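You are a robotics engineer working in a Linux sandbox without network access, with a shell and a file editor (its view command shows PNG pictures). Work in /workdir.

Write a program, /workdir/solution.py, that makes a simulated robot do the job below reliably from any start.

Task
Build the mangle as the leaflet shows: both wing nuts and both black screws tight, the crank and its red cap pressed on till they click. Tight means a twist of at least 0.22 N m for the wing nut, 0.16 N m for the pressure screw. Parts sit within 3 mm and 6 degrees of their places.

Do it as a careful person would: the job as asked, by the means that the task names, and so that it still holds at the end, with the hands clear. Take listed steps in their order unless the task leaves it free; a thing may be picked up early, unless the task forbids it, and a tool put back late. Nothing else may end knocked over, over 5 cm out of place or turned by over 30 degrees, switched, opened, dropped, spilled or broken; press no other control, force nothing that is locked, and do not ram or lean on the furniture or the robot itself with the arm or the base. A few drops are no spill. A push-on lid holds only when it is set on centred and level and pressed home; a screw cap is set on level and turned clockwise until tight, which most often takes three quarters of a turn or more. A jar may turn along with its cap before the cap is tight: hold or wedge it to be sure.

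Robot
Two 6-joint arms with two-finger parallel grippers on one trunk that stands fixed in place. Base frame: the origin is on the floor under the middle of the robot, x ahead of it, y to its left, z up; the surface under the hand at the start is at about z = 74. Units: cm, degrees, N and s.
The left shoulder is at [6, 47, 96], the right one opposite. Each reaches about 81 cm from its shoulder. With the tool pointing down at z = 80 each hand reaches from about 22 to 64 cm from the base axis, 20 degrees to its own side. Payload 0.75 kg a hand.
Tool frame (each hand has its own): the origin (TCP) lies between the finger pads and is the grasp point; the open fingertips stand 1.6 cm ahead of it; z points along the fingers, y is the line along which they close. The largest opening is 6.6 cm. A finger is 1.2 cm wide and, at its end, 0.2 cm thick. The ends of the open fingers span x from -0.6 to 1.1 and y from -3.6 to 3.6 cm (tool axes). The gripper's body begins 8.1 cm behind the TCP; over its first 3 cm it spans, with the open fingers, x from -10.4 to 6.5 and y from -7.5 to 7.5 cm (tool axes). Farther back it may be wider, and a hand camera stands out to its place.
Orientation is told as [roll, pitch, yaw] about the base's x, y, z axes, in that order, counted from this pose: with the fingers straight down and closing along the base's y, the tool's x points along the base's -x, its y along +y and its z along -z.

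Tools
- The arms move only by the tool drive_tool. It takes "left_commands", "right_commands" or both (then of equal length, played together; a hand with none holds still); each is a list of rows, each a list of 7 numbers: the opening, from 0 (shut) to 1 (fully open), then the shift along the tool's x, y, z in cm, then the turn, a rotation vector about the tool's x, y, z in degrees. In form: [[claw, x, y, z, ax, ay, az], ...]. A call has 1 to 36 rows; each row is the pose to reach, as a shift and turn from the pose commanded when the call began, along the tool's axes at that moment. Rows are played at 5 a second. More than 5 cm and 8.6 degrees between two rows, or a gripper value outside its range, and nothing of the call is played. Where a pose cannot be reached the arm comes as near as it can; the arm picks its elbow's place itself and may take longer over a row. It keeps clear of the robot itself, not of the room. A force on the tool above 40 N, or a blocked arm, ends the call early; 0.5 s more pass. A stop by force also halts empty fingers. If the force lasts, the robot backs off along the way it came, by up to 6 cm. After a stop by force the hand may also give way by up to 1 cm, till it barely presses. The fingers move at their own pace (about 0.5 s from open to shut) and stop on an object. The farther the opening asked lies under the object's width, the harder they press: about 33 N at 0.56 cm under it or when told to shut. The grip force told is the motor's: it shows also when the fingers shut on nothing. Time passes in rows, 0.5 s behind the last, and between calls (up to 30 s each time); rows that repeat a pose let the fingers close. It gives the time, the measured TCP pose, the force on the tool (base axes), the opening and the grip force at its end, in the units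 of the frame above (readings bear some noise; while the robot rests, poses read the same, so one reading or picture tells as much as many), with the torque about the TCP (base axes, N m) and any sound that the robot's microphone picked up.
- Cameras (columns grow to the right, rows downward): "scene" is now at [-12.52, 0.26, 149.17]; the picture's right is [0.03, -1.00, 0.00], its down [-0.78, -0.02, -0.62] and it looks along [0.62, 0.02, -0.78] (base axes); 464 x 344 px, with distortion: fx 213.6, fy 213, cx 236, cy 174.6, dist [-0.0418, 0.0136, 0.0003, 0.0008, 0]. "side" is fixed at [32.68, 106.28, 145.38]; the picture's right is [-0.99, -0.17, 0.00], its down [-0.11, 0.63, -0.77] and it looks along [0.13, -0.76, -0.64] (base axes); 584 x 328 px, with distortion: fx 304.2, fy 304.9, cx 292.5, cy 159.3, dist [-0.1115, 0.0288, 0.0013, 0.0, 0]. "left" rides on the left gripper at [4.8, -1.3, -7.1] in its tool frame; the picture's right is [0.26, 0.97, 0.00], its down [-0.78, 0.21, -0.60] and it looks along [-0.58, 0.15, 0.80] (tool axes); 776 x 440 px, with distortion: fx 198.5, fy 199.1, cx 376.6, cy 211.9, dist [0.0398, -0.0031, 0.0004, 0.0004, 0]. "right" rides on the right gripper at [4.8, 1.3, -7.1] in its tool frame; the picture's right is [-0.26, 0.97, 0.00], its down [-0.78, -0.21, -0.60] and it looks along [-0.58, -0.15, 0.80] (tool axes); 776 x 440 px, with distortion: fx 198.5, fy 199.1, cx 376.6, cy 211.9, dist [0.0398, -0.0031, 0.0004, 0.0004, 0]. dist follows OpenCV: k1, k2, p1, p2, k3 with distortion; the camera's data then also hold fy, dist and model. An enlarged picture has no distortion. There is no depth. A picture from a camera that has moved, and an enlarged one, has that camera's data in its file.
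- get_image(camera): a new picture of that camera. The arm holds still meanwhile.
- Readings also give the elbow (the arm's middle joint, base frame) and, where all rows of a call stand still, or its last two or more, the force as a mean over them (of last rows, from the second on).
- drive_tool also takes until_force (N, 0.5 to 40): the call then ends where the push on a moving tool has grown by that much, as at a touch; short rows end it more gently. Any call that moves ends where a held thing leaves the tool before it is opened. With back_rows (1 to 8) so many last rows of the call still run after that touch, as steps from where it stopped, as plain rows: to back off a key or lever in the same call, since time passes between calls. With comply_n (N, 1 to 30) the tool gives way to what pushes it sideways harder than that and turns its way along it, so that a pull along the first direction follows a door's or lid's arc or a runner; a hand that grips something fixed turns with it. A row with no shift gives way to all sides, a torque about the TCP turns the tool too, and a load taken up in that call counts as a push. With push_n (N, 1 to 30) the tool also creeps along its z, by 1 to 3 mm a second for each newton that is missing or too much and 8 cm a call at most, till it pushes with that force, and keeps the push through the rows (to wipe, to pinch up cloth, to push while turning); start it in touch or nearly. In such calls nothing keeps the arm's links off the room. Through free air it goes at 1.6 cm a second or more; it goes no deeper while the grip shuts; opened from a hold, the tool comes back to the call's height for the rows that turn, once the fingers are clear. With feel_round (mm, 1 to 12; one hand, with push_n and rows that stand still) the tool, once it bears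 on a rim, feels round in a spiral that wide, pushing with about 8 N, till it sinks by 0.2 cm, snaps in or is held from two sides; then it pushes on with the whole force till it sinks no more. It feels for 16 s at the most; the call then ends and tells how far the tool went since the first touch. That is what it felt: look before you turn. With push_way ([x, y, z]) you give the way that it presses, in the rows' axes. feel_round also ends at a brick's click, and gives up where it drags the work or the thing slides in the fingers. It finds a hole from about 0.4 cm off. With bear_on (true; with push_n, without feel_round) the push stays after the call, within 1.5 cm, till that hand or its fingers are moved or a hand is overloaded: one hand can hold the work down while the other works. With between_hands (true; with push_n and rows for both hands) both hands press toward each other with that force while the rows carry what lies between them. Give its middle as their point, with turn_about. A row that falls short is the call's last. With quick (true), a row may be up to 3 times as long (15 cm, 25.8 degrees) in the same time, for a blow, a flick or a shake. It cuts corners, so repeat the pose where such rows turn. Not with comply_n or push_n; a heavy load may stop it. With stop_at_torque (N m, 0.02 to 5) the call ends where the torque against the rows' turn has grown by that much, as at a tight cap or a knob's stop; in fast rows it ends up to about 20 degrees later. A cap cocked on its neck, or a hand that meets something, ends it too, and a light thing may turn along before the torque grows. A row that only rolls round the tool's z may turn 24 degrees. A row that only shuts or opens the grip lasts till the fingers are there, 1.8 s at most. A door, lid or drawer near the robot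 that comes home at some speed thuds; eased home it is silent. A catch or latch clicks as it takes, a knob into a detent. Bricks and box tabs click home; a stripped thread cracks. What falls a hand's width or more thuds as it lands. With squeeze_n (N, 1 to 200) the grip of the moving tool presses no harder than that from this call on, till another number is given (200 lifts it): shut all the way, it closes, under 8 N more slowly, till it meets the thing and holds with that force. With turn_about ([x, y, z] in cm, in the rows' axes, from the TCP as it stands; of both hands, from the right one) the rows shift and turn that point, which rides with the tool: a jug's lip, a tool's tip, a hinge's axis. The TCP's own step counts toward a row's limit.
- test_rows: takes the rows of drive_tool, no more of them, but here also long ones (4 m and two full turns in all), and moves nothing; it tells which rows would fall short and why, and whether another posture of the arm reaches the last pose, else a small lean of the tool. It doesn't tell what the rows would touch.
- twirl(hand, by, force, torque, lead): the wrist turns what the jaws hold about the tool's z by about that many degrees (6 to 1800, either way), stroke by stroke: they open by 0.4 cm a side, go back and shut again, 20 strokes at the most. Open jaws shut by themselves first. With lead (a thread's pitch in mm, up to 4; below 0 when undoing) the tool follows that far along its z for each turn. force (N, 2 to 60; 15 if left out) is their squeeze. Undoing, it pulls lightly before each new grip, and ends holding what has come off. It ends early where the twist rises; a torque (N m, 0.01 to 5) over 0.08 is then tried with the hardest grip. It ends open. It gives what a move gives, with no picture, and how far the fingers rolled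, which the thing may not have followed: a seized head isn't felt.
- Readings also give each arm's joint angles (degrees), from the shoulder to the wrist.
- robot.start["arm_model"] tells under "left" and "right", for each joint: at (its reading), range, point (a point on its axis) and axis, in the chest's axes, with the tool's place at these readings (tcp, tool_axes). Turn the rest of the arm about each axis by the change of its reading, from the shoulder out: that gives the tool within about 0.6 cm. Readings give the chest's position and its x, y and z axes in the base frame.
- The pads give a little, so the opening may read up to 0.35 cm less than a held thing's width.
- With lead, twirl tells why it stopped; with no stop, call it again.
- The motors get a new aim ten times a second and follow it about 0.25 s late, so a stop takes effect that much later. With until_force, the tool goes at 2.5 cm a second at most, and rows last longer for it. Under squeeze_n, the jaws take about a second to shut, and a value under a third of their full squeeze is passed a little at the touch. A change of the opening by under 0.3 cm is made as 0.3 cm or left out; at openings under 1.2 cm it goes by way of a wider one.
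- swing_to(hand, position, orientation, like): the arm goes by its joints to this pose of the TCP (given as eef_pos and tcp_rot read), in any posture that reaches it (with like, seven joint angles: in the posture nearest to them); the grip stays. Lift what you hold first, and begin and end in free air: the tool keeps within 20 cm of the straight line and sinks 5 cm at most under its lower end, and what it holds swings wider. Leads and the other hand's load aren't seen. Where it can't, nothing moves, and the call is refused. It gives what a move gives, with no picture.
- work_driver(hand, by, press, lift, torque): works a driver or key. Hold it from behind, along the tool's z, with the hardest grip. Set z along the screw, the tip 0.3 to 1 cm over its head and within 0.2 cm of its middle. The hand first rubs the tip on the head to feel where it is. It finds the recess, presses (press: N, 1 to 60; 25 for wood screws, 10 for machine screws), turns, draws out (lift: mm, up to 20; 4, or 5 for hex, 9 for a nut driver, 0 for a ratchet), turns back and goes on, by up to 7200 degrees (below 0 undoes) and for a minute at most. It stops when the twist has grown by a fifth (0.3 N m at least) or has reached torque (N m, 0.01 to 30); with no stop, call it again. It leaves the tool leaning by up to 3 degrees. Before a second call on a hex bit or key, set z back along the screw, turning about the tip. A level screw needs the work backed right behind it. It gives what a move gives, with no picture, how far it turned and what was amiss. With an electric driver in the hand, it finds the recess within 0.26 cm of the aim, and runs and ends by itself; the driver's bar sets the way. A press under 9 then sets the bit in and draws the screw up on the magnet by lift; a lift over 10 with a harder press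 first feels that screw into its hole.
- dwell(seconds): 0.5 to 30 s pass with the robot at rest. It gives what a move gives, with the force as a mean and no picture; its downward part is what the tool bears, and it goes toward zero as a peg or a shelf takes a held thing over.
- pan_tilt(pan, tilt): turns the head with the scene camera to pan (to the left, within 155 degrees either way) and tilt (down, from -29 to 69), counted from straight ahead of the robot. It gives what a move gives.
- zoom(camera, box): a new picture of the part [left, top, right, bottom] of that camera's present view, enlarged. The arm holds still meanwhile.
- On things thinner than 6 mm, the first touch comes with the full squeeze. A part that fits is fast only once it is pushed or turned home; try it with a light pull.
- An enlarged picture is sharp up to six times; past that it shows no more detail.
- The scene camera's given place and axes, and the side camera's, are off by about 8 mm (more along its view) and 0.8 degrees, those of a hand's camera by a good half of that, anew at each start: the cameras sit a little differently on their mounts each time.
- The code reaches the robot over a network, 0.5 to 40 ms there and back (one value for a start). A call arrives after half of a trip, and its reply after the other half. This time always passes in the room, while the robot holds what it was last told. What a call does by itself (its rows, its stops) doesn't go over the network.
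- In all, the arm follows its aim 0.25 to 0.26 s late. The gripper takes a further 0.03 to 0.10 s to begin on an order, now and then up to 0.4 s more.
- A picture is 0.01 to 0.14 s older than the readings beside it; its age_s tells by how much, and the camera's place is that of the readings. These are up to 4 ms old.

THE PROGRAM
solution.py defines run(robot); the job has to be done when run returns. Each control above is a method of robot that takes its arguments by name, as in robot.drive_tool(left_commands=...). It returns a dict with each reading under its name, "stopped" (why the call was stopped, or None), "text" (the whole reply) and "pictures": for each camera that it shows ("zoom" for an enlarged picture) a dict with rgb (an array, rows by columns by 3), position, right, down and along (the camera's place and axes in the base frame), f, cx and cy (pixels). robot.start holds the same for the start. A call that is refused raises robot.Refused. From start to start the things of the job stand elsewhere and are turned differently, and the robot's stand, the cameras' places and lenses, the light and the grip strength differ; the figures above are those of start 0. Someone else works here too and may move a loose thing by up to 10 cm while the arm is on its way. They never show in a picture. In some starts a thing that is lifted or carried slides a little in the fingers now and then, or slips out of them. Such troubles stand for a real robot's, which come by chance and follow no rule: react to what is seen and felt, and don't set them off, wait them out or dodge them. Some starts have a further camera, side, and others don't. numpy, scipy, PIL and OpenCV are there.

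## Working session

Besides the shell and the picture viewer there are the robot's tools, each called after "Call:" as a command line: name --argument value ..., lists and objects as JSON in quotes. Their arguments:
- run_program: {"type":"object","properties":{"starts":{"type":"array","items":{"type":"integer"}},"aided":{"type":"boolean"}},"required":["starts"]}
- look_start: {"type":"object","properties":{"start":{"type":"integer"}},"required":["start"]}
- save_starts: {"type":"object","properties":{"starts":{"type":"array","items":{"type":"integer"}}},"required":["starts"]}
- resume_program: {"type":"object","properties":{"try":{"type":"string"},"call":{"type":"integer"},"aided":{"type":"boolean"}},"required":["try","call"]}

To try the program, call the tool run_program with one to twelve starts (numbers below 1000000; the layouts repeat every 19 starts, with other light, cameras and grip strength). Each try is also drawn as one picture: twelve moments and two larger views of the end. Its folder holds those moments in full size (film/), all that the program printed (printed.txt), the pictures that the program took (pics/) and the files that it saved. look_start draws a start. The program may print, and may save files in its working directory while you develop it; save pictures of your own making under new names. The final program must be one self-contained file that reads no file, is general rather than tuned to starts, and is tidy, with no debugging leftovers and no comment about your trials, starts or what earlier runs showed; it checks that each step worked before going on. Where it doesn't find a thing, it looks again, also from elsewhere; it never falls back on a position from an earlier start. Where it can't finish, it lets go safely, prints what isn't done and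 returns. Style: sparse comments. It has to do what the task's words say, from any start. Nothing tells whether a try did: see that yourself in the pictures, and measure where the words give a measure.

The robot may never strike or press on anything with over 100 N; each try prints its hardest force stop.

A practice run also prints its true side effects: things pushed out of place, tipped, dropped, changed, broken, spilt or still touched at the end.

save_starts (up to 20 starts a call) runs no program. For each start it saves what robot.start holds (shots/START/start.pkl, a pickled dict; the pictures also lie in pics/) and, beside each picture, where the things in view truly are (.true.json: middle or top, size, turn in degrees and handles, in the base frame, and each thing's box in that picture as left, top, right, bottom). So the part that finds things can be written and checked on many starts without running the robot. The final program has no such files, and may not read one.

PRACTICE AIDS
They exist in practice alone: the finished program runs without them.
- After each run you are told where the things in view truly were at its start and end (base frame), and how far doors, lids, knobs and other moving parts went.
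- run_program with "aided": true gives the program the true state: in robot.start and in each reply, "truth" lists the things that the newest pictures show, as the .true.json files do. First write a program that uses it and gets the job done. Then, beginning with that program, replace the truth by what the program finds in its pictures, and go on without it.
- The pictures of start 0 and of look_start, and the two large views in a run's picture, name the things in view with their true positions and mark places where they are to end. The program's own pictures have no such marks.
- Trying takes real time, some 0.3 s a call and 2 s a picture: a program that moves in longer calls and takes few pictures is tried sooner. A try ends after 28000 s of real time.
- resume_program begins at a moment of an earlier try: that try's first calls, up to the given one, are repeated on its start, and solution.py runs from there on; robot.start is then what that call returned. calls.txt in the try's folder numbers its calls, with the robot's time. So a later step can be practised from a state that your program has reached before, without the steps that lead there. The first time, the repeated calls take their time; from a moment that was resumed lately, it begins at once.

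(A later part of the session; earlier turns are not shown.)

```bash
cd /workdir/dev; cat hands.py
```

```text
from arm import *

# ---------------------------------------------------------------- finding, taking and setting down

ROUND = [(0, 0, yaw) for yaw in range(0, 360, 20)]
ACROSS_X, ACROSS_Y = [(0, 0, 90), (0, 0, -90)], [(0, 0, 0), (0, 0, 180)]

# squeeze, height of the fingertips, and the places and bearings of the grasps
HOLDS = {
    'pan': (40, 0.6, [(0, y, yaw) for yaw in (0, 180) for y in (-4.85, 4.85)]),
    'brass bearing': (20, 0.9, ACROSS_X),
    'red bearing': (20, 1.1, ACROSS_X),
    'drive roller': (40, -1.0, ACROSS_Y),
    'blue roller': (40, -1.0, ACROSS_Y),
    'spring': (15, 1.3, ROUND),
    'button': (20, 0.55, ROUND),
    'top bar': (40, 0.3, ACROSS_Y),
    'wing nut': (25, 0.3, ACROSS_Y),
    'screw': (25, KNOB_Z + 0.05, [(0, 0, yaw) for yaw in range(0, 360, 60)]),
    'block': (40, 1.4, ACROSS_Y),
    'board': (40, 0.15, [(0, 1.1, 0), (0, 1.1, 180)]),
    'crank': (40, 0.35, [(0, 0, 180)]),
    'cap': (40, 0.25, ROUND),
}
FLANGES = [(k * 0.985, 0, yaw) for k in (1, -1) for yaw in (0, 180)]
MORE_HOLDS = {
    'pan': [(x, k * 4.85, yaw) for x in (-4, 4) for k in (1, -1) for yaw in (0, 180)]
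    + [(k * 8.35, 0, yaw) for k in (1, -1) for yaw in (90, -90)],
    'brass bearing': FLANGES, 'red bearing': FLANGES, 'wing nut': [(0, 0, yaw) for yaw in (25, -25, 155, -155, 90, -90)],
    'crank': [(0, 0, 0)],
}
LEANS = (0, 12, 24, 35, 45, -12, -24, -35, -45)
FITTING_LEANS = {'pan': (15,), 'drive roller': (15,), 'blue roller': (15,), 'crank': (-20, -30), 'cap': (-20, -30)}
PADS = shift(PAD_X, 0, TIP - 0.6)
IN_SLOTS = ('brass bearing', 'red bearing', 'spring', 'button')


def span(name, G):
    """How wide a thing is between the pads."""
    return {'pan': 0.3, 'top bar': 2.6, 'screw': 3.15}.get(name) or np.ptp(KINDS[name].shape.vertices @ G[:3, 1])


def grasp(x, y, tip, yaw, lean=0.0, pad=PAD_X):
    """The tool's pose, in a thing's frame, with the fingertips at a height."""
    return upright(x, y, tip + 0.6, yaw, lean) @ shift(-pad, 0, 0.6 - TIP)


def grasps(name):
    """The grasps for fitting a thing."""
    _, tip, places = HOLDS[name]
    leans = (0, 12, 24) if name in IN_SLOTS else FITTING_LEANS.get(name, (0,))
    found = [grasp(x, y, tip + 0.004 * abs(lean) * (tip < 1.5 and KINDS[name].size < 6), yaw, lean,
                   0.0 if name in ('wing nut', 'screw') else PAD_X) for lean in leans for x, y, yaw in places]
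    return [turn(roll, 0, 0) @ G for roll in (0, 12, -12, 24, -24, 34, -34) for G in found] if 'roller' in name else found


def shifting_grasps(name, T, lean):
    """The grasps on a thing, however it lies, that lean so far from the vertical."""
    _, tip, places = HOLDS[name]
    found = []
    for x, y, yaw in places + MORE_HOLDS.get(name, []):
        P = upright(x, y, tip + 0.6, yaw)
        up = (T @ P)[2]
        if abs(up[1]) < 0.15:
            P = P @ turn(0, math.degrees(math.atan2(-up[0], -up[2])) - lean, 0)
            found.append(pose(T[2, :3] * (0.004 * abs(lean) + max(TABLE + 0.85 - up[3], 0))) @ P @ shift(-PAD_X, 0, 0.6 - TIP))
    return found


def backed(T, distance):
    return T @ shift(0, 0, -distance)


class Hands:
    def __init__(self, robot):
        self.robot, self.world = robot, World()
        self.left, self.right = (Arm(robot, side, self.world) for side in ('left', 'right'))
        self.busy, self.scene_tint = None, None
        self.unrest, self.dice = 0.0, np.random.default_rng(0)

    def use(self, arm):
        """Gives one arm the room above the table."""
        if self.busy not in (None, arm):
            self.stand_aside(self.busy)
        self.busy = arm

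    def stand_aside(self, arm, far=False):
        k = 1 if arm is self.left else -1
        arm.travel(upright(15, k * 78, 108, k * 70) if far else upright(35, k * 43, 104))
        self.busy = None

    def overview(self):
        """The whole table as the scene camera sees it, with both arms out of its way."""
        for arm in sorted((self.left, self.right), key=lambda a: a is not self.busy):
            self.stand_aside(arm, far=True)
        self.robot.pan_tilt(pan=14, tilt=52)
        whole = View(self.robot.get_image(camera='scene')['pictures']['scene'])
        tiles = []
        for near, far in ((21, 50), (45, 78)):
            for y in range(-38, 90, 30):
                uv = whole.project(apply(inv(whole.told), box(near, far, y - 18, y + 18, TABLE, TABLE + 2)))
                window = np.r_[np.maximum(uv.min(0), 0), np.minimum(uv.max(0), (whole.w, whole.h))]
                if (window[2:] - window[:2]).min() > 25:
                    tiles.append(View(self.robot.zoom(camera='scene', box=[int(v) for v in window])['pictures']['zoom']))
        if self.scene_tint is None:
            self.scene_tint = table_tint(whole, whole.told)
        view = View(stitch(whole, tiles), self.scene_tint)
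        return Sight(view, self.world.head, whole.told, inv(whole.told) @ view.told)

    def survey(self):
        world, whole = self.world, self.overview()
        world.outline_table(whole)
        world.take_stock(whole, LARGE)
        if not world.all('frame'):
            raise Trouble('the frame is not to be seen')
        world.calibrate()
        world.outline_leaflet(whole)
        world.take_stock(whole, SMALL)
        world.calibrate()
        self.log('survey', whole, world.things)  #DBG
        middle = apply(world.frame.T, (0, 0, 6))
        small = np.mean([t.T[:3, 3] for t in world.things if t.kind.size < 6] or [middle], axis=0)
        for arm, aims in ((self.right, (0.6 * middle + 0.4 * small, small, 0.3 * middle + 0.7 * small)),
                          (self.left, (middle + (0, 12, 0), middle, middle))):
            best = 0.0
            for aim, roll, lean in zip(aims, (0, 70, -70), (35, 15, 45)):
                self.face(arm, aim, 30, lean, roll)
                sight = arm.look()
                fit = find_mount(sight.view, inv(arm.told_mount), arm.opening)
                if fit.score > best:
                    best, arm.mount = fit.score, inv(fit.T)
                if arm.tint is None:
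                    arm.tint = table_tint(sight.view, sight.camera)
                sight.view.balance(arm.tint)
                sight.lens, sight.screens = arm.mount, fingers(inv(arm.mount), arm.opening)
                self.register(sight, world.things)
                world.take_stock(sight, middle=aim, half=22)
                self.log(f'calibrate {arm.side} mount {fit.score:.2f} {np.round(arm.errors, 1)}', sight, world.things)  #DBG
        world.outline_table(whole)
        world.outline_leaflet(whole)

    def face(self, arm, point, distance, lean=30, roll=0, swing=0, opening=OPEN):
        """Points the hand's camera at a place, from as near to the asked side as the arm can."""
        self.use(arm)
        bearing = math.degrees(math.atan2(*(point - arm.chain.base)[1::-1])) + swing
        cloud = self.world.cloud(arm=arm)
        for more, farther in ((m, f) for f in (0, 6, 12, 20) for m in (0, 10, 20, 30)):
            T = upright(*point, bearing, min(lean + more, 60)) @ turn(0, 0, roll) @ shift(-2.5, 0, 7 - distance - farther)
            if arm.solve(T, slack=2) is not None and arm.room(T, cloud, opening, arm.load()).min() > 3:
                return arm.travel(T, opening)
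        raise Trouble('no place to look from')

    def register(self, sight, things):
        """Fits the things on the table that are well in view, the largest first, and learns from them."""
        for thing in sorted((t for t in things if t.mark and t.name != 'rack'), key=lambda t: -len(t.kind.cloud)):
            X = inv(sight.camera) @ thing.T
            if X[2, 3] < 3 or sight.view.f[0] * thing.kind.size / np.linalg.norm(X[:3, 3]) < 11:
                continue
            prior = self.world.leeway(sight, X, 0.25, 1.5)
            radius = 3 * math.sqrt(np.linalg.inv(prior).diagonal()[:3].max())
            if radius > 0.5 * thing.kind.size + 0.6:
                continue
            fit = self.world.track(sight, thing, prior, radius)
            if fit.score > 0.33 and fit.count > 60:
                self.world.note(sight, thing, fit)
                if radius > 1.5:
                    self.world.calibrate()
        self.world.calibrate()

    def sight_of(self, arm, thing, margin):
        return arm.look(apply(thing.T, thing.shape.middle), 0.5 * np.linalg.norm(thing.kind.high - thing.kind.low) + margin)

    def spot(self, arm, thing, reach=1.6, turned=None):
        """Finds a thing on the table exactly, from where the hand is. False if it is not near its place."""
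        kind = thing.kind
        sight = self.sight_of(arm, thing, reach + 1)
        step = 12 if kind.size < 6 else 4
        count = round((turned or step) / step)
        yaws, rest = step * np.arange(-count, count + 1), pose(thing.T[2, 3] * EZ, thing.T[:3, :3])
        own = [t for t in self.world.things if t is thing or t.within(thing) and thing.name != 'frame']
        score, fit = self.world.find(sight, kind, apply(thing.T, thing.shape.middle), reach, own, yaws, rest)
        if score < 0.3:
            self.log(f'spot weak {score:.2f}')  #DBG
            fit = self.world.polish(sight, kind, thing.T, self.world.screens(sight, own))
        self.log(f'spot {thing.name} {score:.2f} edges {fit.score:.2f}', sight, [thing], fit)  #DBG
        expected = gap(sight.camera @ fit.T, thing.T)[0] < 0.6
        if score < 0.45 and (fit.score < (0.27 if expected else 0.4) or fit.count < 60):
            return False
        self.adopt(sight, thing, fit)
        return True

    def locate(self, arm, guesses=()):
        """Finds the frame exactly from where the hand is, at its known place or near one of some guesses."""
        world, frame, sight = self.world, self.world.frame, arm.look()
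        tries = []
        for mark in [frame.mark] + [Mark(F) for F in guesses]:
            frame.mark = mark
            X = inv(sight.camera) @ frame.T
            prior = world.leeway(sight, X, 0.5, 2.0) if guesses else 2 * world.leeway(sight, X, 0.12, 0.4)
            tries.append((world.track(sight, frame, prior, 0.8 if guesses else 0.4), mark))
        fit, frame.mark = max(tries, key=lambda t: t[0].score)
        before = arm.T  #DBG
        if fit.score > 0.37 and fit.count > 300:
            self.adopt(sight, frame, fit)
        elif guesses or fit.score < 0.22 and fit.count > 150:
            self.log(f'locate failed {fit.score:.2f} n {fit.count}', sight, [frame], fit)  #DBG
            raise Lost(frame)
        else:
            self.recall(arm)
        self.log(f'locate {fit.score:.2f} n {fit.count} fix {untwist(inv(before) @ arm.T)}', sight, [frame], fit)  #DBG
        return sight

    def recall(self, arm):
        """Takes the arm's true pose from its sighting of the frame in the most similar posture."""
        frame = self.world.frame
        known = [(q, X) for rig, q, X, _, _, mark in self.world.sightings if rig is arm and mark is frame.mark]
        q, X = min(known, key=lambda k: np.abs(k[0] - arm.q).max(), default=(arm.q + 99, None))
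        if np.abs(q - arm.q).max() < 25:
            arm.fix = frame.T @ inv(arm.forward(q) @ X)

    def inspect(self, arm, thing, guesses=()):
        """Finds how a thing sits in the frame: near its known place, or near one of some guesses. Gives the score."""
        self.locate(arm)
        known = thing.seat
        sight = self.sight_of(arm, thing, 1.0 + max([gap(known, T)[0] + 1 for T in guesses], default=0))
        tries = []
        for thing.seat in [known, *guesses]:
            A = carry(pose(R=(inv(thing.T) @ self.world.frame.T)[:3, :3]))
            play = np.array([0.15, 0.15, 0.3, 2.0, 2.0, 1.5]) * (1 if thing.seat is known else 3)
            tries.append(self.world.track(sight, thing, np.linalg.inv(A @ np.diag(play) ** 2 @ A.T), 3 * play[0]))
        fit = max(tries, key=lambda f: f.score * min(f.count / 60, 1) + 0.08 * (f is tries[0]))
        seat, thing.seat = inv(thing.host.T) @ sight.camera @ fit.T, known
        self.log(f'inspect {thing.name} {fit.score:.2f} n {fit.count} off {(seat - thing.seat)[:3, 3]} {rotvec(seat @ inv(thing.seat))} of {np.array([f.score for f in tries])}', sight, [thing], fit)  #DBG
        if fit.score > 0.3:
            thing.seat = seat
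        return fit.score

    def adopt(self, sight, thing, fit):
        """Takes a fit as a thing's place on the table, and as the arm's true pose hereabouts."""
        seen = sight.camera @ fit.T
        if not thing.kind.period:
            spin = turn(0, 0, yaw_of(inv(seen) @ thing.T))
            fit.T, seen = fit.T @ spin, seen @ spin
        d, w = gap(thing.T, levelled(seen, thing.T))
        if thing.mark is None or d > 0.35 or w * thing.kind.size > 15 or not self.world.sighted(thing.mark):
            thing.lay(levelled(seen, thing.T))
        self.world.note(sight, thing, fit)
        self.world.calibrate(1)
        sight.rig.fix = thing.T @ inv(sight.camera @ fit.T) @ sight.rig.fix

    def rate(self, arm, T, cloud, opening, load=(), hover=6.0, slack=1.0):
        """How good a pose is to go down to: None if it is out of reach or too close to other things."""
        if arm.spare(T) < slack:
            return None
        qs = [arm.solve(P, slack=slack) for P in (T, backed(T, hover))]
        if any(q is None or abs(q[4]) < 12 for q in qs):
            return None
        room = np.min([arm.room(backed(T, d), cloud, opening, load) for d in (0, hover / 2, hover)], axis=0)
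        if room[0] < 0.5 or room[1] < 0.2:
            return None
        return (min(room[0], 2.5) + 2 * min(room[1], 1.0) + 0.5 * min(arm.spare(T), 4) - angle(T[:3, 2], -EZ) / 15
                - (abs(qs[0][5]) / 110) ** 2 + self.unrest * self.dice.normal())

    def options(self, arm, thing, candidates, place=None, first=False):
        """The grasps that can be made on a thing, the best first, each with the opening to come with."""
        cloud = self.world.cloud(self.world.parts_of(thing) if thing.name != 'block' else [thing])
        found = []
        for G in candidates:
            for extra in (1.8, 0.9):
                opening = min(span(thing.name, G) + extra, OPEN)
                value = self.rate(arm, (thing.T if place is None else place) @ G, cloud, opening)
                if value is not None:
                    found.append((value + extra, G, opening))
            if found and first:
                break
        return sorted(found, key=lambda f: -f[0])

    def take(self, arm, thing, G, opening):
        """Grips a thing and lifts it a little. False if it has to be planned anew."""
        self.use(arm)
        width, squeeze = span(thing.name, G), HOLDS[thing.name][0]
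        planned = thing.T @ G
        views = [backed(planned, h) @ shift(x, 0, 0) for h, x in ((11, 6), (8, 7), (10, 0), (8, 0)) if thing.kind.size > 5]
        cloud, wide = self.world.cloud(), max(opening, 4.6)
        arm.travel(next((P for P in views if arm.solve(P) is not None and arm.room(P, cloud, wide).min() > 1.5),
                        backed(planned, 6)), wide)
        if not (self.inspect(arm, thing) > 0.3 if thing.within(self.world.frame) else self.spot(arm, thing)):
            raise Lost
        T = thing.T @ G
        if gap(T, planned)[0] > 1.5 or self.rate(arm, T, self.world.cloud([thing]), opening, slack=0.4) is None:
            return False
        arm.claw = opening / OPEN
        clear = min(TIP - apply(inv(G), thing.shape.vertices)[:, 2].min(), 2.0) + 0.5
        if views:
            arm.line(backed(T, 6))
        arm.line(backed(T, clear))
        arm.settle(backed(T, clear), 0.15, tries=2)
        arm.line(backed(T, 0.3), 0.6)
        arm.settle(T, 0.08, tries=3)
        arm.claw = 0.0
        arm.relax(0.6, squeeze_n=squeeze)
        self.log(f'take {thing.name} {arm.side} miss {np.round(untwist(inv(T) @ arm.T), 2)} opening {arm.opening} settle {arm.misses}')  #DBG
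        if not width - 0.45 < arm.opening < width + 0.45 or arm.opening < 0.08:
            arm.grip(opening)
            arm.line(backed(T, 6))
            return False
        seat = inv(G)
        seat[[0, 2], 3] += (inv(arm.T) @ T)[[0, 2], 3]
        thing.attach(arm, seat)
        arm.line(self.above(arm, arm.T, 4.0))
        return True

    def above(self, arm, T, height):
        """A pose straight above another, or drawn in toward the shoulder where the reach ends."""
        inward = unit((arm.chain.base - T[:3, 3]) * (1, 1, 0))
        poses = (pose(inward * d + height * EZ) @ T for d in np.arange(0, 6, 0.5))
        return next((P for P in poses if arm.solve(P, slack=0.4, fixed=True) is not None), T)

    def free_map(self, points):
        """A function that gives the distance of places on the table from some points and from the edge."""
        low, size = np.array([10, -70]), np.array([320, 720])
        taken = np.ones(size, bool)
        cells = np.round((points[:, :2] - low) * 4).astype(int)
        taken[tuple(cells[((cells >= 0) & (cells < size)).all(1)].T)] = False
        grid = np.moveaxis(np.mgrid[:size[0], :size[1]], 0, 2).reshape(-1, 2) / 4 + low
        free = np.minimum(ndimage.distance_transform_edt(taken) / 4, self.world.inland(grid).reshape(size) + 0.7)
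        return lambda p: free[tuple(np.moveaxis(np.clip(np.round((p[..., :2] - low) * 4).astype(int), 0, size - 1), -1, 0))]

    def fitter(self, thing):
        """The arm that puts a thing in."""
        return self.right if thing.name in ('crank', 'cap') else self.left

    def free_places(self, thing, avoid=None, leftward=0.0, rest=0):
        """Poses on the table where a thing would lie clear of all others, and how handy they are for its fitter."""
        kind, cloud = thing.kind, self.world.cloud(self.world.parts_of(thing))
        free = self.free_map(cloud if avoid is None else np.vstack([cloud, avoid]))
        tall = cloud[cloud[:, 2] > TABLE + 8]
        grid = np.mgrid[22:64:1.5, -36:96:1.5].reshape(2, -1).T
        spare = 60.0 - np.linalg.norm(grid - self.fitter(thing).chain.base[:2], axis=1)
        apart = cKDTree(tall[:, :2]).query(grid)[0]
        merit = (0.6 * np.minimum(spare - 0.3 * kind.size, 3.5) + 0.4 * np.minimum(apart, 11) + leftward * np.minimum(grid[:, 1], 70)
                 - 0.02 * np.linalg.norm(grid - thing.T[:2, 3], axis=1) - 0.2 * np.maximum(spare - 32, 0))
        poses, merits = [], []
        for yaw in range(0, 360, 30 if kind.size < 6 else 15):
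            lying = turn(0, 0, yaw) @ kind.rests[rest]
            outline = apply(lying, kind.cloud)[:, :2]
            outline = outline[np.unique(np.round(outline / 0.8), axis=0, return_index=True)[1]]
            room = free(grid[:, None] + outline).min(1)
            poses.append(np.tile(lying, ((room > 1.8).sum(), 1, 1)))
            poses[-1][:, :2, 3] = grid[room > 1.8]
            merits.append((merit + 0.7 * np.minimum(room, 4))[room > 1.8])
        return np.vstack(poses), np.concatenate(merits)

    def plan_shift(self, thing, places, merits, usable=None):
        """Chooses an arm, a grasp and a place for a thing: a usable one, or else one from which its fitter can go on."""
        cloud = self.world.cloud(self.world.parts_of(thing))
        every = [(value, arm, G, opening) for arm in (self.left, self.right) for lean in LEANS
                 for value, G, opening in self.options(arm, thing, shifting_grasps(thing.name, thing.T, lean))[:5]]
        values = np.full((len(every) + 1, len(places)), -np.inf)
        for row, (value, arm, G, _) in zip(values, every):
            wrists = (places @ G @ (0, 0, -arm.chain.hand, 1))[:, :3]
            spare = arm.chain.upper + arm.chain.fore - np.linalg.norm(wrists - arm.chain.base, axis=1)
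            aim = np.einsum('ij,ij->i', (places @ G)[:, :2, 0], places[:, :2, 3] - arm.chain.base[:2]) / (81 - spare)
            up = places[:, 2] @ G
            fair = (spare > 1.3) & (np.abs(up[:, 1]) < 0.15) & (up[:, 2] < -0.6)
            row[fair] = (0.6 * value + merits + 0.4 * np.minimum(spare, 4) - 0.5 * aim)[fair]
        tests = [lambda place: True] if usable is None else [usable, lambda place: self.can_shift(thing, [self.fitter(thing)], place)]
        for test in tests:
            left = values.copy()
            for _ in range(200):
                i, j = np.unravel_index(left.argmax(), left.shape)
                if np.isinf(left[i, j]):
                    break
                _, arm, G, opening = every[i]
                alike = np.abs(places[:, :2, 3] - places[j, :2, 3]).max(1) < 2
                if thing.kind.period:
                    alike &= np.abs(places[:, :2, 0] @ places[j, :2, 0]) > 0.99
                if not test(places[j]):
                    left[:, alike] = -np.inf
                elif self.rate(arm, places[j] @ G, cloud, opening, hover=4.0) is not None:
                    return arm, G, opening, places[j]
                left[i, alike & (places[:, :2, 0] @ places[j, :2, 0] > 0.99)] = -np.inf
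        raise Trouble(f'no way to move the {thing.name}')

    def can_shift(self, thing, arms=None, place=None):
        T = thing.T if place is None else place
        return any(self.options(arm, thing, shifting_grasps(thing.name, T, lean), T, True)
                   for lean in LEANS for arm in arms or (self.left, self.right))

    def set_down(self, arm, thing, place, opening):
        """Sets a held thing on the table."""
        arm.travel(self.above(arm, place @ inv(thing.seat), 3.5))
        self.holds(arm, thing)
        T = place @ inv(thing.seat)
        arm.line(raised(T, 0.7))
        arm.line(raised(T, -0.1), 0.3)
        arm.settle(raised(T, -0.1), 0.2, tries=1)
        seen = thing.T
        arm.grip(opening)
        thing.lay(levelled(seen, place))
        arm.line(backed(arm.T, 4.0))
        return True

    def holds(self, arm, thing, sight=None):
        """Checks that a thing is still in the hand, and finds how it sits there."""
        if arm.opening < max(span(thing.name, inv(thing.seat)) - 0.6, 0.08):
            raise Lost
        sight, seat = sight or self.sight_of(arm, thing, 1.0), thing.seat
        A, along = carry(inv(seat)), 0.005 if thing.kind.size > 5 else 0.04
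        loose, tight = (np.linalg.inv(A @ np.diag(s) ** 2 @ A.T) for s in ([0.25, 0.04, 0.2, 1.0, 4.0, 1.0],
                                                                         [along, 0.03, 0.04, 0.4, 0.6, 0.4]))
        fit, slid = self.world.track(sight, thing, tight, 0.1), [self.world.track(sight, thing, loose, 0.35)]
        for tilt in (-45, -30, -15, 15, 30, 45) if max(fit.score, slid[0].score) < 0.33 else ():
            thing.seat = PADS @ turn(0, tilt, 0) @ inv(PADS) @ seat
            slid.append(self.world.track(sight, thing, loose, 0.5))
        slid, thing.seat = max(slid, key=lambda f: f.score * (f.count > 0.5 * fit.count)), seat
        self.log(f'holds {thing.name} {fit.score:.2f} {untwist(sight.lens @ fit.T @ inv(thing.seat))} {slid.score:.2f} {untwist(sight.lens @ slid.T @ inv(thing.seat))}', sight, [thing], slid if slid.score > fit.score + 0.06 else fit)  #DBG
        if slid.score > fit.score + (0.06 if thing.kind.size > 5 else 0.025):
            fit = slid
        if fit.score > 0.25:
            thing.seat = sight.lens @ fit.T

    def back_off(self):
        """Draws the working hand back after a stop."""
        arm = self.busy or self.left
        self.log('back off')  #DBG
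        with suppress(Bump, Lost, Trouble):
            if not arm.load() and arm.opening < 4:
                arm.grip(arm.opening + 1.0)
            straight = not arm.load() and arm.solve(backed(arm.T, 3), slack=0.4) is not None
            arm.line(backed(arm.T, 3) if straight else self.above(arm, arm.T, 3))

    def persist(self, thing, action, what):
        """Repeats an action till it works, with ever more varied plans, and looks for the thing whenever it is lost."""
        for attempt in range(8):
            self.unrest = 0.4 * max(attempt - 1, 0)
            try:
                if action():
                    self.unrest = 0.0
                    return
            except (Bump, Barred) as error:
                self.log(f'note {error!r}')  #DBG
                self.back_off()
            except Lost as lost:
                self.regain(lost.args[0] if lost.args else thing)
        raise Trouble(f'could not {what} the {thing.name}')

    def shift_thing(self, thing, places, usable=None):
        """Moves a thing to another place on the table."""
        def action():
            arm, G, opening, place = self.plan_shift(thing, *places(), usable)
            self.log(f'shift {thing.name} by {arm.side} to {np.round(place[:2, 3])} {yaw_of(place):.0f} lean {angle(G[:3, 2], -EZ):.0f}')  #DBG
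            return self.take(arm, thing, G, opening) and self.set_down(arm, thing, place, opening)
        self.persist(thing, action, 'move')

    def bring(self, thing, wanted):
        """Shifts a thing till its fitter can take it with one of the wanted grasps; gives those it can."""
        for _ in range(4):
            found = self.options(self.fitter(thing), thing, wanted)
            if found:
                return found
            self.shift_thing(thing, lambda: self.free_places(thing),
                             lambda place: self.options(self.fitter(thing), thing, wanted, place, True))
        raise Trouble(f'the {thing.name} could not be brought within reach')

    def recover(self, thing):
        """Looks for a thing that has left the hand or its place: nearby, then all over the table."""
        world, arm = self.world, self.busy or self.left
        thing.lay(flat(*thing.T[:2, 3], thing.kind.rests[0][2, 3], yaw_of(thing.T)))
        last = thing.T[:3, 3]
        self.log(f'recover {thing.name} near {last}')  #DBG
        if arm.opening < OPEN - 0.5:
            arm.grip(min(arm.opening + 1.0, OPEN))
        for look, roll in enumerate((0, 90, 0, -90, 45)):
            if look == 2 and world.search(self.overview(), thing, np.array([48.0, 22.0]), (26, 72)) < 0.3:
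                continue
            place = thing.T[:3, 3] if look == 2 else last
            arm = min((self.left, self.right), key=lambda a: np.linalg.norm(place - a.chain.base) - 15 * (a is arm))
            self.face(arm, place, 16 + thing.kind.size + 2 * look, 15, roll)
            score = world.search(arm.look(place, 12 + thing.kind.size), thing, place, 14)
            self.log(f'search {thing.name} {score:.2f} {thing.T[:3, 3]} {thing.T[2, :3]}')  #DBG
            if score > 0.3:
                sight = self.sight_of(arm, thing, 2.5)
                score = world.search(sight, thing, apply(thing.T, thing.shape.middle), 1.5)
                self.log(f'search {thing.name} {score:.2f} {thing.T[:3, 3]} {thing.T[2, :3]}', sight, [thing])  #DBG
                if score > 0.37:
                    return True
        return False

    def regain(self, thing):
        if not self.recover(thing):
            raise Trouble(f'lost the {thing.name}')
```

```bash
cd /workdir/dev; cat arm.py; cat harness.py drive.py an.py lg off.py ed.py
```

```text
from world import *

# ---------------------------------------------------------------- an arm

OPEN = 6.6
STIFFNESS = np.array([1.3, 8.0, 3.3, 1.1, 1.15, 0.3])  # N m for each degree


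def upright(x, y, z, yaw=0.0, lean=0.0):
    """A tool pose with the fingers down, leaning back over the camera's side."""
    return pose((x, y, z), rot((0, 0, yaw)) @ rot((0, -lean, 0)) @ DOWN)


def raised(T, height, up=EZ):
    return pose(height * up) @ T


class Arm:
    """Moves one arm to true poses: it allows for the errors of its joints and for their sag and friction."""
    sigmas = np.array([0.4, 0.4, 0.5, 1.5, 2.0, 1.7, 0.8, 0.8, 0.8, 0.3, 0.3, 0.3])

    def __init__(self, robot, side, world):
        self.robot, self.side, self.world = robot, side, world
        self.chain = Chain(robot.start, side)
        self.errors, self.doubt = np.zeros(12), np.diag(self.sigmas ** 2)
        self.fix = np.eye(4)
        self.bias, self.drift, self.stiction = np.zeros(6), np.zeros(6), np.ones(6)
        self.clicks = 0
        self.read(robot.start)
        self.command, self.adrift = self.chain.forward(self.q), True
        self.claw = 1.0
        self.lens = View(robot.start['pictures'][side])
        self.told_mount = inv(read_pose(robot.start, side)) @ self.lens.told
        self.mount, self.tint = self.told_mount, None

    def read(self, reply):
        self.reply = reply
        self.q = np.array(reply[self.side + '_joint angles'])[[0, 1, 3, 4, 5, 6]]
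        exact = self.chain.inverse(read_pose(reply, self.side), self.q)
        if exact is not None and np.abs(exact - self.q).max() < 8:
            self.q = exact
        self.opening = reply[self.side + '_opening']
        self.clicks += any(word in str(reply.get('heard')) for word in ('snap', 'click'))
        self.force = np.array(reply[self.side + '_ft_force'])
        self.moment = np.array(reply[self.side + '_moment'])
        return reply

    # kinematics

    def footing(self):
        return pose(self.chain.base) @ twist(self.errors[6:]) @ pose(-self.chain.base)

    def forward(self, q):
        return self.footing() @ self.chain.forward(q + self.errors[:6])

    def rates(self, q):
        q = q + self.errors[:6]
        T = self.chain.forward(q)
        return np.c_[carry(pose(R=T[:3, :3].T)) @ self.chain.jacobian(q), carry(inv(T) @ pose(self.chain.base))]

    @property
    def T(self):
        return self.fix @ self.forward(self.q)

    def solve(self, T, near=None, slack=0.6, fixed=False):
        T = inv(self.fix @ self.footing() if fixed else self.footing()) @ T
        q = self.chain.inverse(T, None if near is None else near + self.errors[:6], slack)
        return None if q is None else q - self.errors[:6]

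    def reaches(self, T):
        return self.solve(T, self.q, 0.3, True) is not None

    def spare(self, T):
        """How much farther the wrist could reach."""
        return self.chain.upper + self.chain.fore - np.linalg.norm(apply(T, (0, 0, -self.chain.hand)) - self.chain.base)

    # clearance

    def load(self):
        return [(t.kind, inv(self.T) @ t.T) for t in self.world.things if t.carried_by(self)]

    def room(self, T, cloud, opening, load=()):
        """The clearance of the gripper's body, of the fingers and of the load at a tool pose."""
        near = cloud[((cloud - apply(T, (0, 0, -4))) ** 2).sum(1) < 24 ** 2]
        local = apply(inv(T), np.vstack([near, T[:3, 3] + 40]))
        corners = apply(T, np.vstack([BODY.vertices, (0, 0, TIP)]))
        body = min(BODY.distance(local).min(), corners[:-1, 2].min() - TABLE, (corners - DECK[2])[:, ::2].max(1).min())
        beside = np.c_[local[:, 0], np.abs(local[:, 1]) - opening / 2, local[:, 2]]
        beside = beside[(np.abs(beside - (0, 1, -3.5)) < (7, 6, 9.5)).all(1)]
        tips = FINGERS[0].distance(beside).min() if len(beside) else 4.0
        ends = np.vstack([FINGERS[0].solids[0] + (0, opening / 2, 0), FINGERS[1].solids[0] - (0, opening / 2, 0)])
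        tips = min(tips, apply(T, ends)[:, 2].min() - TABLE + 0.4)
        held = 9.0
        for kind, seat in load:
            p = apply(inv(seat), local)
            held = min(held, np.maximum(kind.low - p, p - kind.high).max(1).min(),
                       apply(T @ seat, kind.cloud)[:, 2].min() - TABLE)
        return np.array([body, tips, held])

    def between(self, a, b, step=4.0, swing=7.0):
        n = max(1, math.ceil(np.abs(b - a).max() / swing))
        while True:
            qs = [a + (b - a) * i / n for i in range(n + 1)]
            poses = [self.chain.forward(q) for q in qs]
            worst = max(max(d / step, w / swing) for d, w in map(gap, poses, poses[1:]))
            if worst <= 1:
                return qs[1:]
            n = math.ceil(n * worst)

    def hoisted(self, q, height, draw=0.0):
        """Joint angles with the wrist raised to a height and drawn in as far as that needs."""
        T = self.chain.forward(q)
        w = apply(T, (0, 0, -self.chain.hand)) - self.chain.base
        z = max(w[2], height - self.chain.base[2])
        r = math.hypot(*w[:2])
        scale = max(min(r - draw, math.sqrt(max(59.5 ** 2 - z * z, 400))), min(r, 20)) / r
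        return self.chain.inverse(pose(w * (scale, scale, 0) + (0, 0, z) - w) @ T, q)

    def route(self, goal, opening):
        cloud, load = self.world.cloud(arm=self), self.load()

        def room(q):
            return self.room(self.forward(q), cloud, opening, load)

        ends = [(self.forward(q)[:3, 3], room(q)) for q in (self.q, goal)]

        def free(q, growth):
            p = self.forward(q)[:3, 3]
            need = np.min([np.minimum(r - 0.2 + growth * np.linalg.norm(p - at), 0.8 + 8 * growth) for at, r in ends], axis=0)
            return (room(q) >= need).all()

        tries = [[]] + [[self.hoisted(self.q, z, draw), self.hoisted(goal, z, draw)]
                        for draw in (0, 6) for z in range(102, 140, 4)]
        rng = np.random.default_rng(0)
        for _ in range(60):
            tries.append([self.hoisted(q + rng.normal(0, [6, 0, 0, 0, 8, 10]), rng.uniform(104, 135), rng.uniform(0, 18))
                          for q in (self.q, goal)])
        tries = [stops for stops in tries if all(q is not None for q in stops)]
        for growth, count in ((0.15, 21), (0.06, 21), (0.1, None), (0.02, None)):
            for stops in tries[:count]:
                path = [q for a, b in zip([self.q] + stops, stops + [goal]) if np.abs(a - b).max() > 0.05
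                        for q in self.between(a, b)] or [goal]
                halves = [(a + b) / 2 for a, b in zip([self.q] + path, path)]
                if all(free(q, growth) for q in path[:-1] + halves):
                    return path
        raise Barred(f'no free way for the {self.side} arm')

    # motion

    def band(self, q):
        """The middle and the half width of the range in which a joint may rest off its command."""
        points, axes, T = self.chain.frames(q)
        weight = 2.5 * (points[2] - points[1]) + 1.5 * (points[3] - points[2]) + 10 * T[:3, 2]
        g = np.cross(weight, -EZ) @ axes[1] / 30
        hand = np.cross(T[:3, 2], -EZ) @ axes.T
        middle = np.array([0, 0.08 + 0.3 * g, 0.7, 0.4 * hand[3], 0.4 * hand[4], -0.05])
        half = np.array([0.22, 0.33 + 0.125 * abs(g), 0.63, 0.2, 0.25, 0.42])
        return middle + self.bias + self.drift, half * self.stiction

    def send(self, poses, claws=None, **options):
        """Plays commanded poses; after a stop, the command is taken to be where the arm has got to."""
        claws = [self.claw] * len(poses) if claws is None else claws
        rows, last = [], self.command
        for T, claw in zip(poses, claws):
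            d, w = gap(last, T)
            rolls = d < 1e-3 and angle(last[:3, 2], T[:3, 2]) < 0.01
            n = max(1, math.ceil(max(d / 4.9, w / (23.5 if rolls else 8.5))))
            rows += [(claw, blend(last, T, (i + 1) / n)) for i in range(n)]
            last = T
        for i in range(0, len(rows), 36):
            part, back = rows[i:i + 36], inv(self.command)
            steps = [[float(v) for v in (claw, *untwist(back @ T))] for claw, T in part]
            reply = self.read(self.robot.drive_tool(**{self.side + '_commands': steps}, **options))
            self.claw = part[-1][0]
            if reply['stopped']:
                line = [blend(a, b, s) for a, b in zip([self.command] + [T for _, T in part], [T for _, T in part])
                        for s in np.linspace(0, 1, 9)]
                here = self.chain.forward(self.q - self.band(self.q)[0])
                self.command, self.adrift = min(line, key=lambda T: np.dot(gap(T, here), (1, 0.1))), True
                if 'now the measured one' in reply['stopped']:
                    self.command = read_pose(reply, self.side)
                if 'left the tool' in reply['stopped']:
                    raise Lost
                if 'passed its limit' in reply['stopped'] or 'blocked' in reply['stopped']:
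                    raise Bump
                return reply
            self.command = part[-1][1]
            if 'out of reach' in reply['text']:
                self.command, self.adrift = self.chain.forward(self.q - self.band(self.q)[0]), True
                self.resync()
                raise Bump
        return reply

    def follow(self, path, learn=True, **options):
        """Takes the joints along a path, each led by as much as it lags."""
        aim = self.chain.inverse(self.command, self.q)
        lag = self.q - aim if aim is not None else self.band(self.q)[0]
        length = gap(self.chain.forward(self.q), self.chain.forward(path[-1]))[0] + 0.1 * np.abs(path[-1] - self.q).max()
        self.drift *= math.exp(-length / 4)
        poses, way, last = [], np.zeros(6), self.q
        for q in path:
            middle, half = self.band(q)
            moves = np.abs(q - last) > 0.04
            way = np.where(moves, np.sign(q - last), way)
            lag = np.where(way != 0, middle - way * half, np.clip(lag, middle - 1.3 * half, middle + 1.3 * half))
            last = np.where(moves, q, last)
            poses.append(self.chain.forward(q - lag))
        reply = self.send(poses, **options)
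        if learn and not reply['stopped']:
            miss = np.clip(np.where(way != 0, self.q - path[-1], 0), -0.8, 0.8)
            self.drift += 0.8 * miss
            if length > 3:
                self.bias += 0.1 * miss
                self.stiction = np.clip(self.stiction - 0.06 * way * miss / half * self.stiction, 0.4, 2.0)
        return reply

    def resync(self):
        """Tells the robot the command afresh."""
        q = self.chain.inverse(self.command, self.q)
        if q is not None:
            self.swing(q)

    def swing(self, q):
        T = self.chain.forward(q)
        angles = Rotation.from_matrix(T[:3, :3] @ DOWN).as_euler('xyz', degrees=True)
        try:
            self.read(self.robot.swing_to(hand=self.side, position=T[:3, 3].tolist(), orientation=angles.tolist(),
                                          like=np.insert(q, 2, 0).tolist()))
            self.command, self.adrift = T, False
        except self.robot.Refused:
            pass

    def travel(self, T, opening=None, slack=0.6):
        """Goes to a pose by a free way."""
        goal = self.solve(T, slack=slack)
        if goal is None:
            raise Barred(f'out of the {self.side} arm\'s reach')
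        path = self.route(goal, max(self.opening, opening or 0))
        self.fix = np.eye(4)
        if opening is not None:
            self.claw = opening / OPEN
        before = path[-2] if len(path) > 1 else self.q
        if self.follow(path[:-1] + [0.3 * before + 0.7 * goal, goal])['stopped']:
            raise Bump
        if self.adrift:
            self.resync()

    def line(self, T, step=2.0, learn=True, **options):
        """Goes straight to a pose."""
        start = self.T
        d, w = gap(start, T)
        n = max(1, math.ceil(max(d / step, w / 6)))
        return self.trace([blend(start, T, (i + 1) / n) for i in range(n)], learn, **options)

    def trace(self, poses, learn=True, **options):
        path = [self.q]
        for T in poses:
            path.append(self.solve(T, path[-1], 0.15, True))
            if path[-1] is None:
                raise Barred(f'out of the {self.side} arm\'s reach')
        return self.follow(path[1:], learn, **options)

    def relax(self, share=1.0, **options):
        """Brings the command toward where the arm is, so that it neither presses nor creeps on."""
        self.send([blend(self.command, self.chain.forward(self.q - self.band(self.q)[0]), share)], **options)

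    def push(self, T, way, force):
        """Leads the joints past a pose, at which the tool is held up, by as much as gives a force."""
        q = self.solve(T, self.q, 0.0, True)
        if q is None:
            raise Barred(f'out of the {self.side} arm\'s reach')
        J, (middle, half) = self.chain.jacobian(q), self.band(q)
        lead = np.degrees(force * way @ J[:3]) / 100 / STIFFNESS
        lead += half * np.tanh(2 * np.linalg.solve(J, np.r_[way, 0, 0, 0])) * min(force / 4, 1)
        most = 6.8 / np.linalg.norm(J[:3, 0])
        lead[0] = np.clip(lead[0], -most, most)
        goal = self.chain.forward(q - middle + lead)
        return self.send([blend(self.command, goal, s) for s in (0.35, 0.7, 1, 1, 1)])

    def miss(self, T, points, up=EZ):
        """How far points of the tool are off a pose; the way along which it is to go counts less."""
        off = apply(T, points) - apply(self.T, points)
        return np.linalg.norm(off - 0.55 * np.outer(off @ up, up), axis=-1).max()

    def settle(self, T, tolerance=0.07, points=((0, 0, TIP),), tries=5, up=EZ):
        """Creeps to a pose until the given points of the tool are within a tolerance."""
        self.misses = []  #DBG
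        for n in range(tries):
            self.misses.append(round(float(self.miss(T, points, up)), 2))  #DBG
            if self.miss(T, points, up) < tolerance * (1 + 0.25 * n) and gap(self.T, T)[1] < 1.0:
                return
            self.line(T)
        self.misses.append(round(float(self.miss(T, points, up)), 2))  #DBG

    def rub(self, T, a, b, turns=3):
        """Rubs round a pose in a widening spiral with the half axes a and b."""
        s = np.arange(1, 8 * turns + 1) / 8
        steps = (0.25 + 0.75 * s / turns)[:, None] * (np.outer(np.cos(2 * np.pi * s), a) + np.outer(np.sin(2 * np.pi * s), b))
        return self.trace([P for P in (pose(step) @ T for step in (*steps, -0.3 * a, 0 * a)) if self.reaches(P)], False)

    def roll(self, degrees, **options):
        """Turns the last joint alone, clockwise as seen from behind the hand."""
        return self.send([self.command @ turn(0, 0, degrees * s) for s in (0.5, 1)], **options)

    def grip(self, opening, squeeze=None):
        self.claw = min(opening / OPEN, 1.0)
        return self.send([self.command], **({} if squeeze is None else {'squeeze_n': squeeze}))

    # the hand's camera

    def look(self, point=None, half=0.0):
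        """A picture from the hand, enlarged round a point if that gains anything."""
        window = None
        if point is not None:
            p = apply(inv(self.T @ self.mount), point)
            ball = p + half * np.array([unit(np.cross(p, (math.cos(a), math.sin(a), 0))) for a in np.arange(8) * np.pi / 4])
            uv, size = self.lens.project(ball), np.array([self.lens.w, self.lens.h])
            zoom = min(5.0, *size / np.ptp(uv, axis=0))
            if zoom > 1.3 and p[2] > 1:
                low = np.clip((uv.min(0) + uv.max(0) - size / zoom) / 2, 0, size - size / zoom)
                window = [int(v) for v in (*low, *(low + size / zoom))]
        if window is None:
            picture = self.robot.get_image(camera=self.side)['pictures'][self.side]
        else:
            picture = self.robot.zoom(camera=self.side, box=window)['pictures']['zoom']
        view = View(picture, self.tint)
        q = self.chain.inverse(view.told @ inv(self.told_mount), self.q)
        self.creep = None if q is None else q - self.q  #DBG
        if q is not None and 0.03 < np.abs(q - self.q).max() < 3:
            self.q = q
        return Sight(view, self, self.q, self.mount, fingers(inv(self.mount), self.opening))
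# development harness: counts calls, saves states for resume_program, saves debug pictures
import pickle,sys,json,os,traceback
from pfit import draw
from geo import *
np.set_printoptions(precision=2,suppress=True,linewidth=200)
class Proxy:
    def __init__(s,r,n=0): s._r=r; s.n=n; s.start=r.start; s.Refused=r.Refused; s.t=r.start['time']
    def __getattr__(s,k):
        if k.startswith('_'): raise AttributeError(k)
        f=getattr(s._r,k)
        def call(**kw):
            s.n+=1; r=f(**kw); s.t=r.get('time',s.t)
            if r.get('stopped') and 'torque' not in r['stopped'] or 'heard' in r: LOG.write(f"  [{s.n}] {k} stopped={r.get('stopped')} heard={r.get('heard')}\n"); LOG.flush()
            with open('texts.txt','a') as o: o.write(f"#{s.n} {k} { {a:b for a,b in kw.items() if 'commands' not in a} } keys={[a for a in r if not a.startswith(('left_','right_'))]}\n{r.get('text')}\n")
            return r
        return call
    def __getstate__(s): return {'n':s.n}
    def __setstate__(s,d): s.__dict__.update(d)
LOG=None; K=[0]
def log(self,text,sight=None,things=(),fit=None):
    tag=''
    if sight is not None:
        K[0]+=1; tag=f' <{K[0]}>'; back=inv(sight.camera); items=[]
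        for t in things:
            X=fit.T if fit is not None and t is things[0] else back@t.T
            items.append((t.shape,X,self.world.screens(sight,[t,*t.merged])))
        cv2.imwrite(f'dbg/{K[0]}.jpg',draw(sight.view,items,False)[:,:,::-1],[1,92])
        cv2.imwrite(f'dbg/{K[0]}r.png',sight.view.rgb[:,:,::-1])
        v=sight.view
        P(open(f'dbg/{K[0]}.pkl','wb')).dump(dict(text=text,view={k:getattr(v,k,None) for k in ('f','c','dist','told','tint','level')},camera=sight.camera,lens=sight.lens,items=items,names=[t.name for t in things],priors=[back@t.T for t in things]))
    LOG.write(f'[{self.robot.n} {self.robot.t:.0f}s] {text}{tag}\n'); LOG.flush()
class P(pickle.Pickler):
    def persistent_id(s,o):
        if type(o).__name__ not in ('Kind','Shape'): return None
        from shapes import KINDS
        for k,v in KINDS.items():
            if o is v: return ('kind',k)
            if o is v.shape: return ('shape',k)
        import shapes
        for i,v in enumerate(shapes.FINGERS+[shapes.TOPPED_FRAME]):
            if o is v: return ('other',i)
class U(pickle.Unpickler):
    def persistent_load(s,p):
        from shapes import KINDS
        import shapes
        if p[0]=='other': return (shapes.FINGERS+[shapes.TOPPED_FRAME])[p[1]]
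        return KINDS[p[1]] if p[0]=='kind' else KINDS[p[1]].shape
def save(job,name):
    for a in (job.left,job.right):
        a.reply={k:v for k,v in a.reply.items() if k!='pictures'}
        for k in ('smooth','chroma','light','rgb'): a.lens.__dict__.pop(k,None)
    P(open(f'state_{name}.pkl','wb')).dump(job); log(job,f'=== saved {name} at call {job.robot.n}')
def load(f): return U(open(f,'rb')).load()
def begin(robot,cls,state=None):
    global LOG
    LOG=open('log.txt','w'); os.makedirs('dbg',exist_ok=True); cls.log=log; cls.save=save
    if state:
        job=load(state)
        for t in job.world.things:
            t.__dict__.setdefault('merged',[])
            if t.name=='screw' and t.host is not None and getattr(t.host,'name','')=='block': t.seat[2,3]=0.6
        job.__dict__.setdefault('unrest',0.0); job.__dict__.setdefault('dice',np.random.default_rng(0))
        job.robot.__init__(robot,job.robot.n)
        for a in (job.left,job.right): a.__dict__.setdefault('clicks',0); a.read(robot.start)
        return job
    return cls(Proxy(robot))

def guard(f):
    def run(robot):
        t0=time.time()
        try: f(robot)
        except Exception:
            tb=traceback.format_exc(); LOG.write(tb); LOG.flush(); print(tb[-120:])
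        print('real',round(time.time()-t0))
    return run

def report(items):
    F=[x for x in items if 'frame' in x['name']]
    if not F: return ''
    F=F[0]; R=rot((0,0,F['yaw'])); out=[]
    for x in items:
        p=R.T@(np.array(x['centre'])-F['centre'])
        if np.abs(p[:2]).max()<16 and x is not F: out.append(f"{x['name'][:14]} {p[0]:.2f} {p[1]:.2f} {x['centre'][2]-74:.2f} t{x['tilt']}")
    return f"frame {F['centre']} {F['yaw']} | "+' | '.join(out)
# usage: drive.py [RUN STATE] -> writes a development solution.py; prints the call to resume at
import sys,re,glob
STEPS='survey prepare put_pan walk_frame put_brass put_rollers put_red put_springs put_buttons put_bar put_nuts put_screws put_boards put_crank put_cap'.split()
state=None; steps=STEPS
a=sys.argv[1:]
until=[x[1:] for x in a if x[0]==':']; a=[x for x in a if x[0]!=':']
if a:
    d=glob.glob(f'/workdir/runs/{a[0]}*')[0]; state=f'{d}/state_{a[1]}.pkl'; steps=STEPS[STEPS.index(a[1])+1:]
    print(d.split('/')[-1],re.search(f'saved {a[1]} at call (\\d+)',open(d+'/log.txt').read())[1])
if until: steps=steps[:steps.index(until[0])+1]
open('/workdir/solution.py','w').write(f'''import sys; sys.path.insert(0,'/workdir/dev')
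from job import *
import harness
@harness.guard
def run(robot):
    J=harness.begin(robot,Job,{state!r})
    for step in {steps!r}:
        if hasattr(J,step): getattr(J,step)(); J.save(step)
''')
# an.py RUNPREFIX... : one line for each part, with all that is unusual
import sys,glob,re
import numpy as np
def vec(s): return np.array([float(x) for x in s.split()])
for pre in sys.argv[1:]:
  for d in sorted(glob.glob(f'/workdir/runs/{pre}*')):
    print('=====',d.split('/')[-1]); out=''
    for l in open(d+'/log.txt'):
        m=re.match(r'\[(\d+) (\d+)s\] +(.*)',l)
        if not m:
            if 'stopped=' in l: out+=' {'+re.sub(r'drive_tool|stopped=None|heard=None| +',' ',l.strip())[:70]+'}'
            elif 'Trouble:' in l or 'Error' in l: out+='\n'+l.strip()
            continue
        n,t,x=m.groups(); tag=(re.findall(r'<\d+>',x) or [''])[0]; V=[vec(v) for v in re.findall(r'\[([-\d. e]+)\]',x)]; num=re.findall(r'(?<![\d.\[-])\d\.\d\d(?![\d\]])',re.sub(r'\[.*?\]','',x))
        w=x.split()[0]
        if w in('fetch','shift','carry'):
            x=re.sub(r' lean 0| height 0.0| bearing| lean','',x).replace(' height ',' h'); x=re.sub(r' to \[.*\] ?\S*','',x)
            out+=f'\n{n} '+x.replace('fetch ','')
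        elif w=='spot':
            if 'weak' not in x and max(map(float,num))<0.5: out+=f' spot{num}{tag}'.replace("'",'')
        elif w=='take':
            if np.abs(V[0][:3]).max()>0.3: out+=f' miss{V[0][:3]}'
        elif w=='holds':
            s=[float(a) for a in num]; v=V[1] if s[1]>s[0]+0.025 else V[0]
            if max(s)<0.4 or np.abs(v[:3]).max()>0.2 or np.abs(v[3:]).max()>2.5: out+=f' holds{max(s)}{v[[0,2,4]]}{tag}'
        elif w=='locate':
            if 'failed' in x or float(num[0])<0.4 or np.abs(V[0][:3]).max()>0.25: out+=' '+re.sub(r' fix.*','',x)+(str(V[0][:3]) if V else '')+tag
        elif w=='rubbed': out+=f' rub{V[0][2]}'
        elif w=='seated': out+=f' S{num[0]}/{num[1] if len(num)>1 else x.split()[-1]}{last if float(num[0])<0.45 or len(num)<2 or float(num[1])>0.45 else ""}'
        elif w=='inspect': last=tag
        elif w=='walk': out+=f'\n{n} '+re.sub(r' +',' ',x) if 'walk' not in out[-120:] else ' w'+re.search(r'reach (\S+)',x)[1]
        elif w=='turns': out+=' '+x[:11]
        elif w=='push': out+=f' p{x.split()[1]}'
        elif w=='shaft': out+=f' shaft{num[0]}{V[0][1:]}'
        elif w=='===':
            if x.split()[2] in('prepare','put_pan','walk_frame','put_red','put_buttons','put_bar','put_nuts','put_screws','put_boards','put_cap'): out+=f' ={x.split()[2]}@{x.split()[-1]}'
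        elif w in('recover','search','back','note'): out+=' |'+re.sub(r' +',' ',x)[:70]
    print(re.sub(r'\[ +','[',re.sub(r' +',' ',out)).strip())
#!/bin/bash
# lg RUNPREFIX [from-pattern] : log without traceback noise
f=$(ls -d /workdir/runs/$1*|head -1)/log.txt
if [ -n "$2" ]; then sed -n "/$2/,\$p" $f; else cat $f; fi | grep -v "^    \|calibrate\|^$\|^During\|^Traceback" | sed 's/  File "\/workdir\/dev\//  /; s/\[ */[/g; s/  */ /g' | cut -c1-170
# offline helpers: load a saved state with a robot that does nothing
from job import *
import harness,glob
Job.log=lambda self,text,*a,**k: print(text)
def state(run,step):
    J=harness.load(glob.glob(f'/workdir/runs/{run}*')[0]+f'/state_{step}.pkl')
    for a in (J.left,J.right): a.__dict__.setdefault('clicks',0)
    J.__dict__.setdefault('unrest',0.0); J.__dict__.setdefault('dice',np.random.default_rng(0))
    return J
def sub(f,a,b,n=1):
    s=open(f).read(); assert s.count(a)>=1,(f,a); open(f,'w').write(s.replace(a,b) if n==0 else s.replace(a,b,n))
def cut(f,a,b,new):
    s=open(f).read(); i=s.index(a); j=s.index(b,i+1) if b else len(s); open(f,'w').write(s[:i]+new+s[j:])
```

```bash
cd /workdir/dev; ./lg 051 | tail -60 | cut -c1-260
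```

```text
[953 1297s] locate 0.58 n 438 fix [-0.34 0.02 0.12 -0.27 -0.26 0.01] <1>
[954 1297s] side <2>
[954 1297s] fetch board lean 0 height 0.2
[957 1309s] locate 0.45 n 624 fix [0.17 0.05 0.04 0.13 -0.24 -0.13] <3>
[960 1320s] spot board 0.54 edges 0.54 <4>
[967 1328s] take board left miss [-0.04 -0.07 0.11 0.14 -0.1 -0.2 ] opening 5.7 settle [0.23, 0.23, 0.09]
[971 1342s] locate 0.45 n 164 fix [0.16 0.02 0.04 0.13 -0.23 -0.15] <5>
[971 1342s] holds board 0.05 [-0. 0.04 0.01 -0.21 0.06 -0.21] 0.80 [-0.26 -0. 0.14 0.07 18.48 -0.19] <6>
[971 1342s] note Barred('no free way for the left arm')
[971 1342s] back off
[974 1347s] locate 0.48 n 162 fix [0.17 0.02 -0.02 0.07 -0.22 -0.19] <7>
[974 1347s] holds board 0.61 [0. -0. 0.01 -0.04 0.16 0.03] 0.61 [0.08 0. -0.03 0.04 0.04 0.05] <8>
[977 1350s] holds board 0.21 [0. 0. -0.03 0.12 -1.51 0.52] 0.76 [-0.13 0.03 0.06 2.42 11.7 2.57] <9>
[981 1354s] settle [2.51, 1.74, 1.78, 1.8, 1.8]
[981 1354s] truth feed board off [-0.13 0.13 0.23] yaw 69.0 tilt 22
[982 1356s] feed -0.30 [-1.34 0.86 0.93] 1.9 f [-7.93 2.09 17.7 ]
[983 1362s] rubbed [-1.19 0.83 0.8 ] 1.6 f [-8.83 -4.89 14.6 ]
[984 1364s] feed -0.30 [-1.2 0.83 0.8 ] 2.1 f [-5.78 5.99 16. ]
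[985 1370s] rubbed [-1.12 0.9 0.05] 1.7 f [-4.22 4.45 2.2 ]
[986 1372s] feed -0.35 [-1.13 0.91 0.04] 1.7 f [-1.53 9.43 5.6 ]
 harness.py", line 71, in run
 File "solution.py", line 12, in run
 job.py", line 475, in put_boards
 job.py", line 216, in fit
 hands.py", line 438, in persist
 job.py", line 213, in action
 job.py", line 195, in put_back
world.Trouble: no place to set down the board
```

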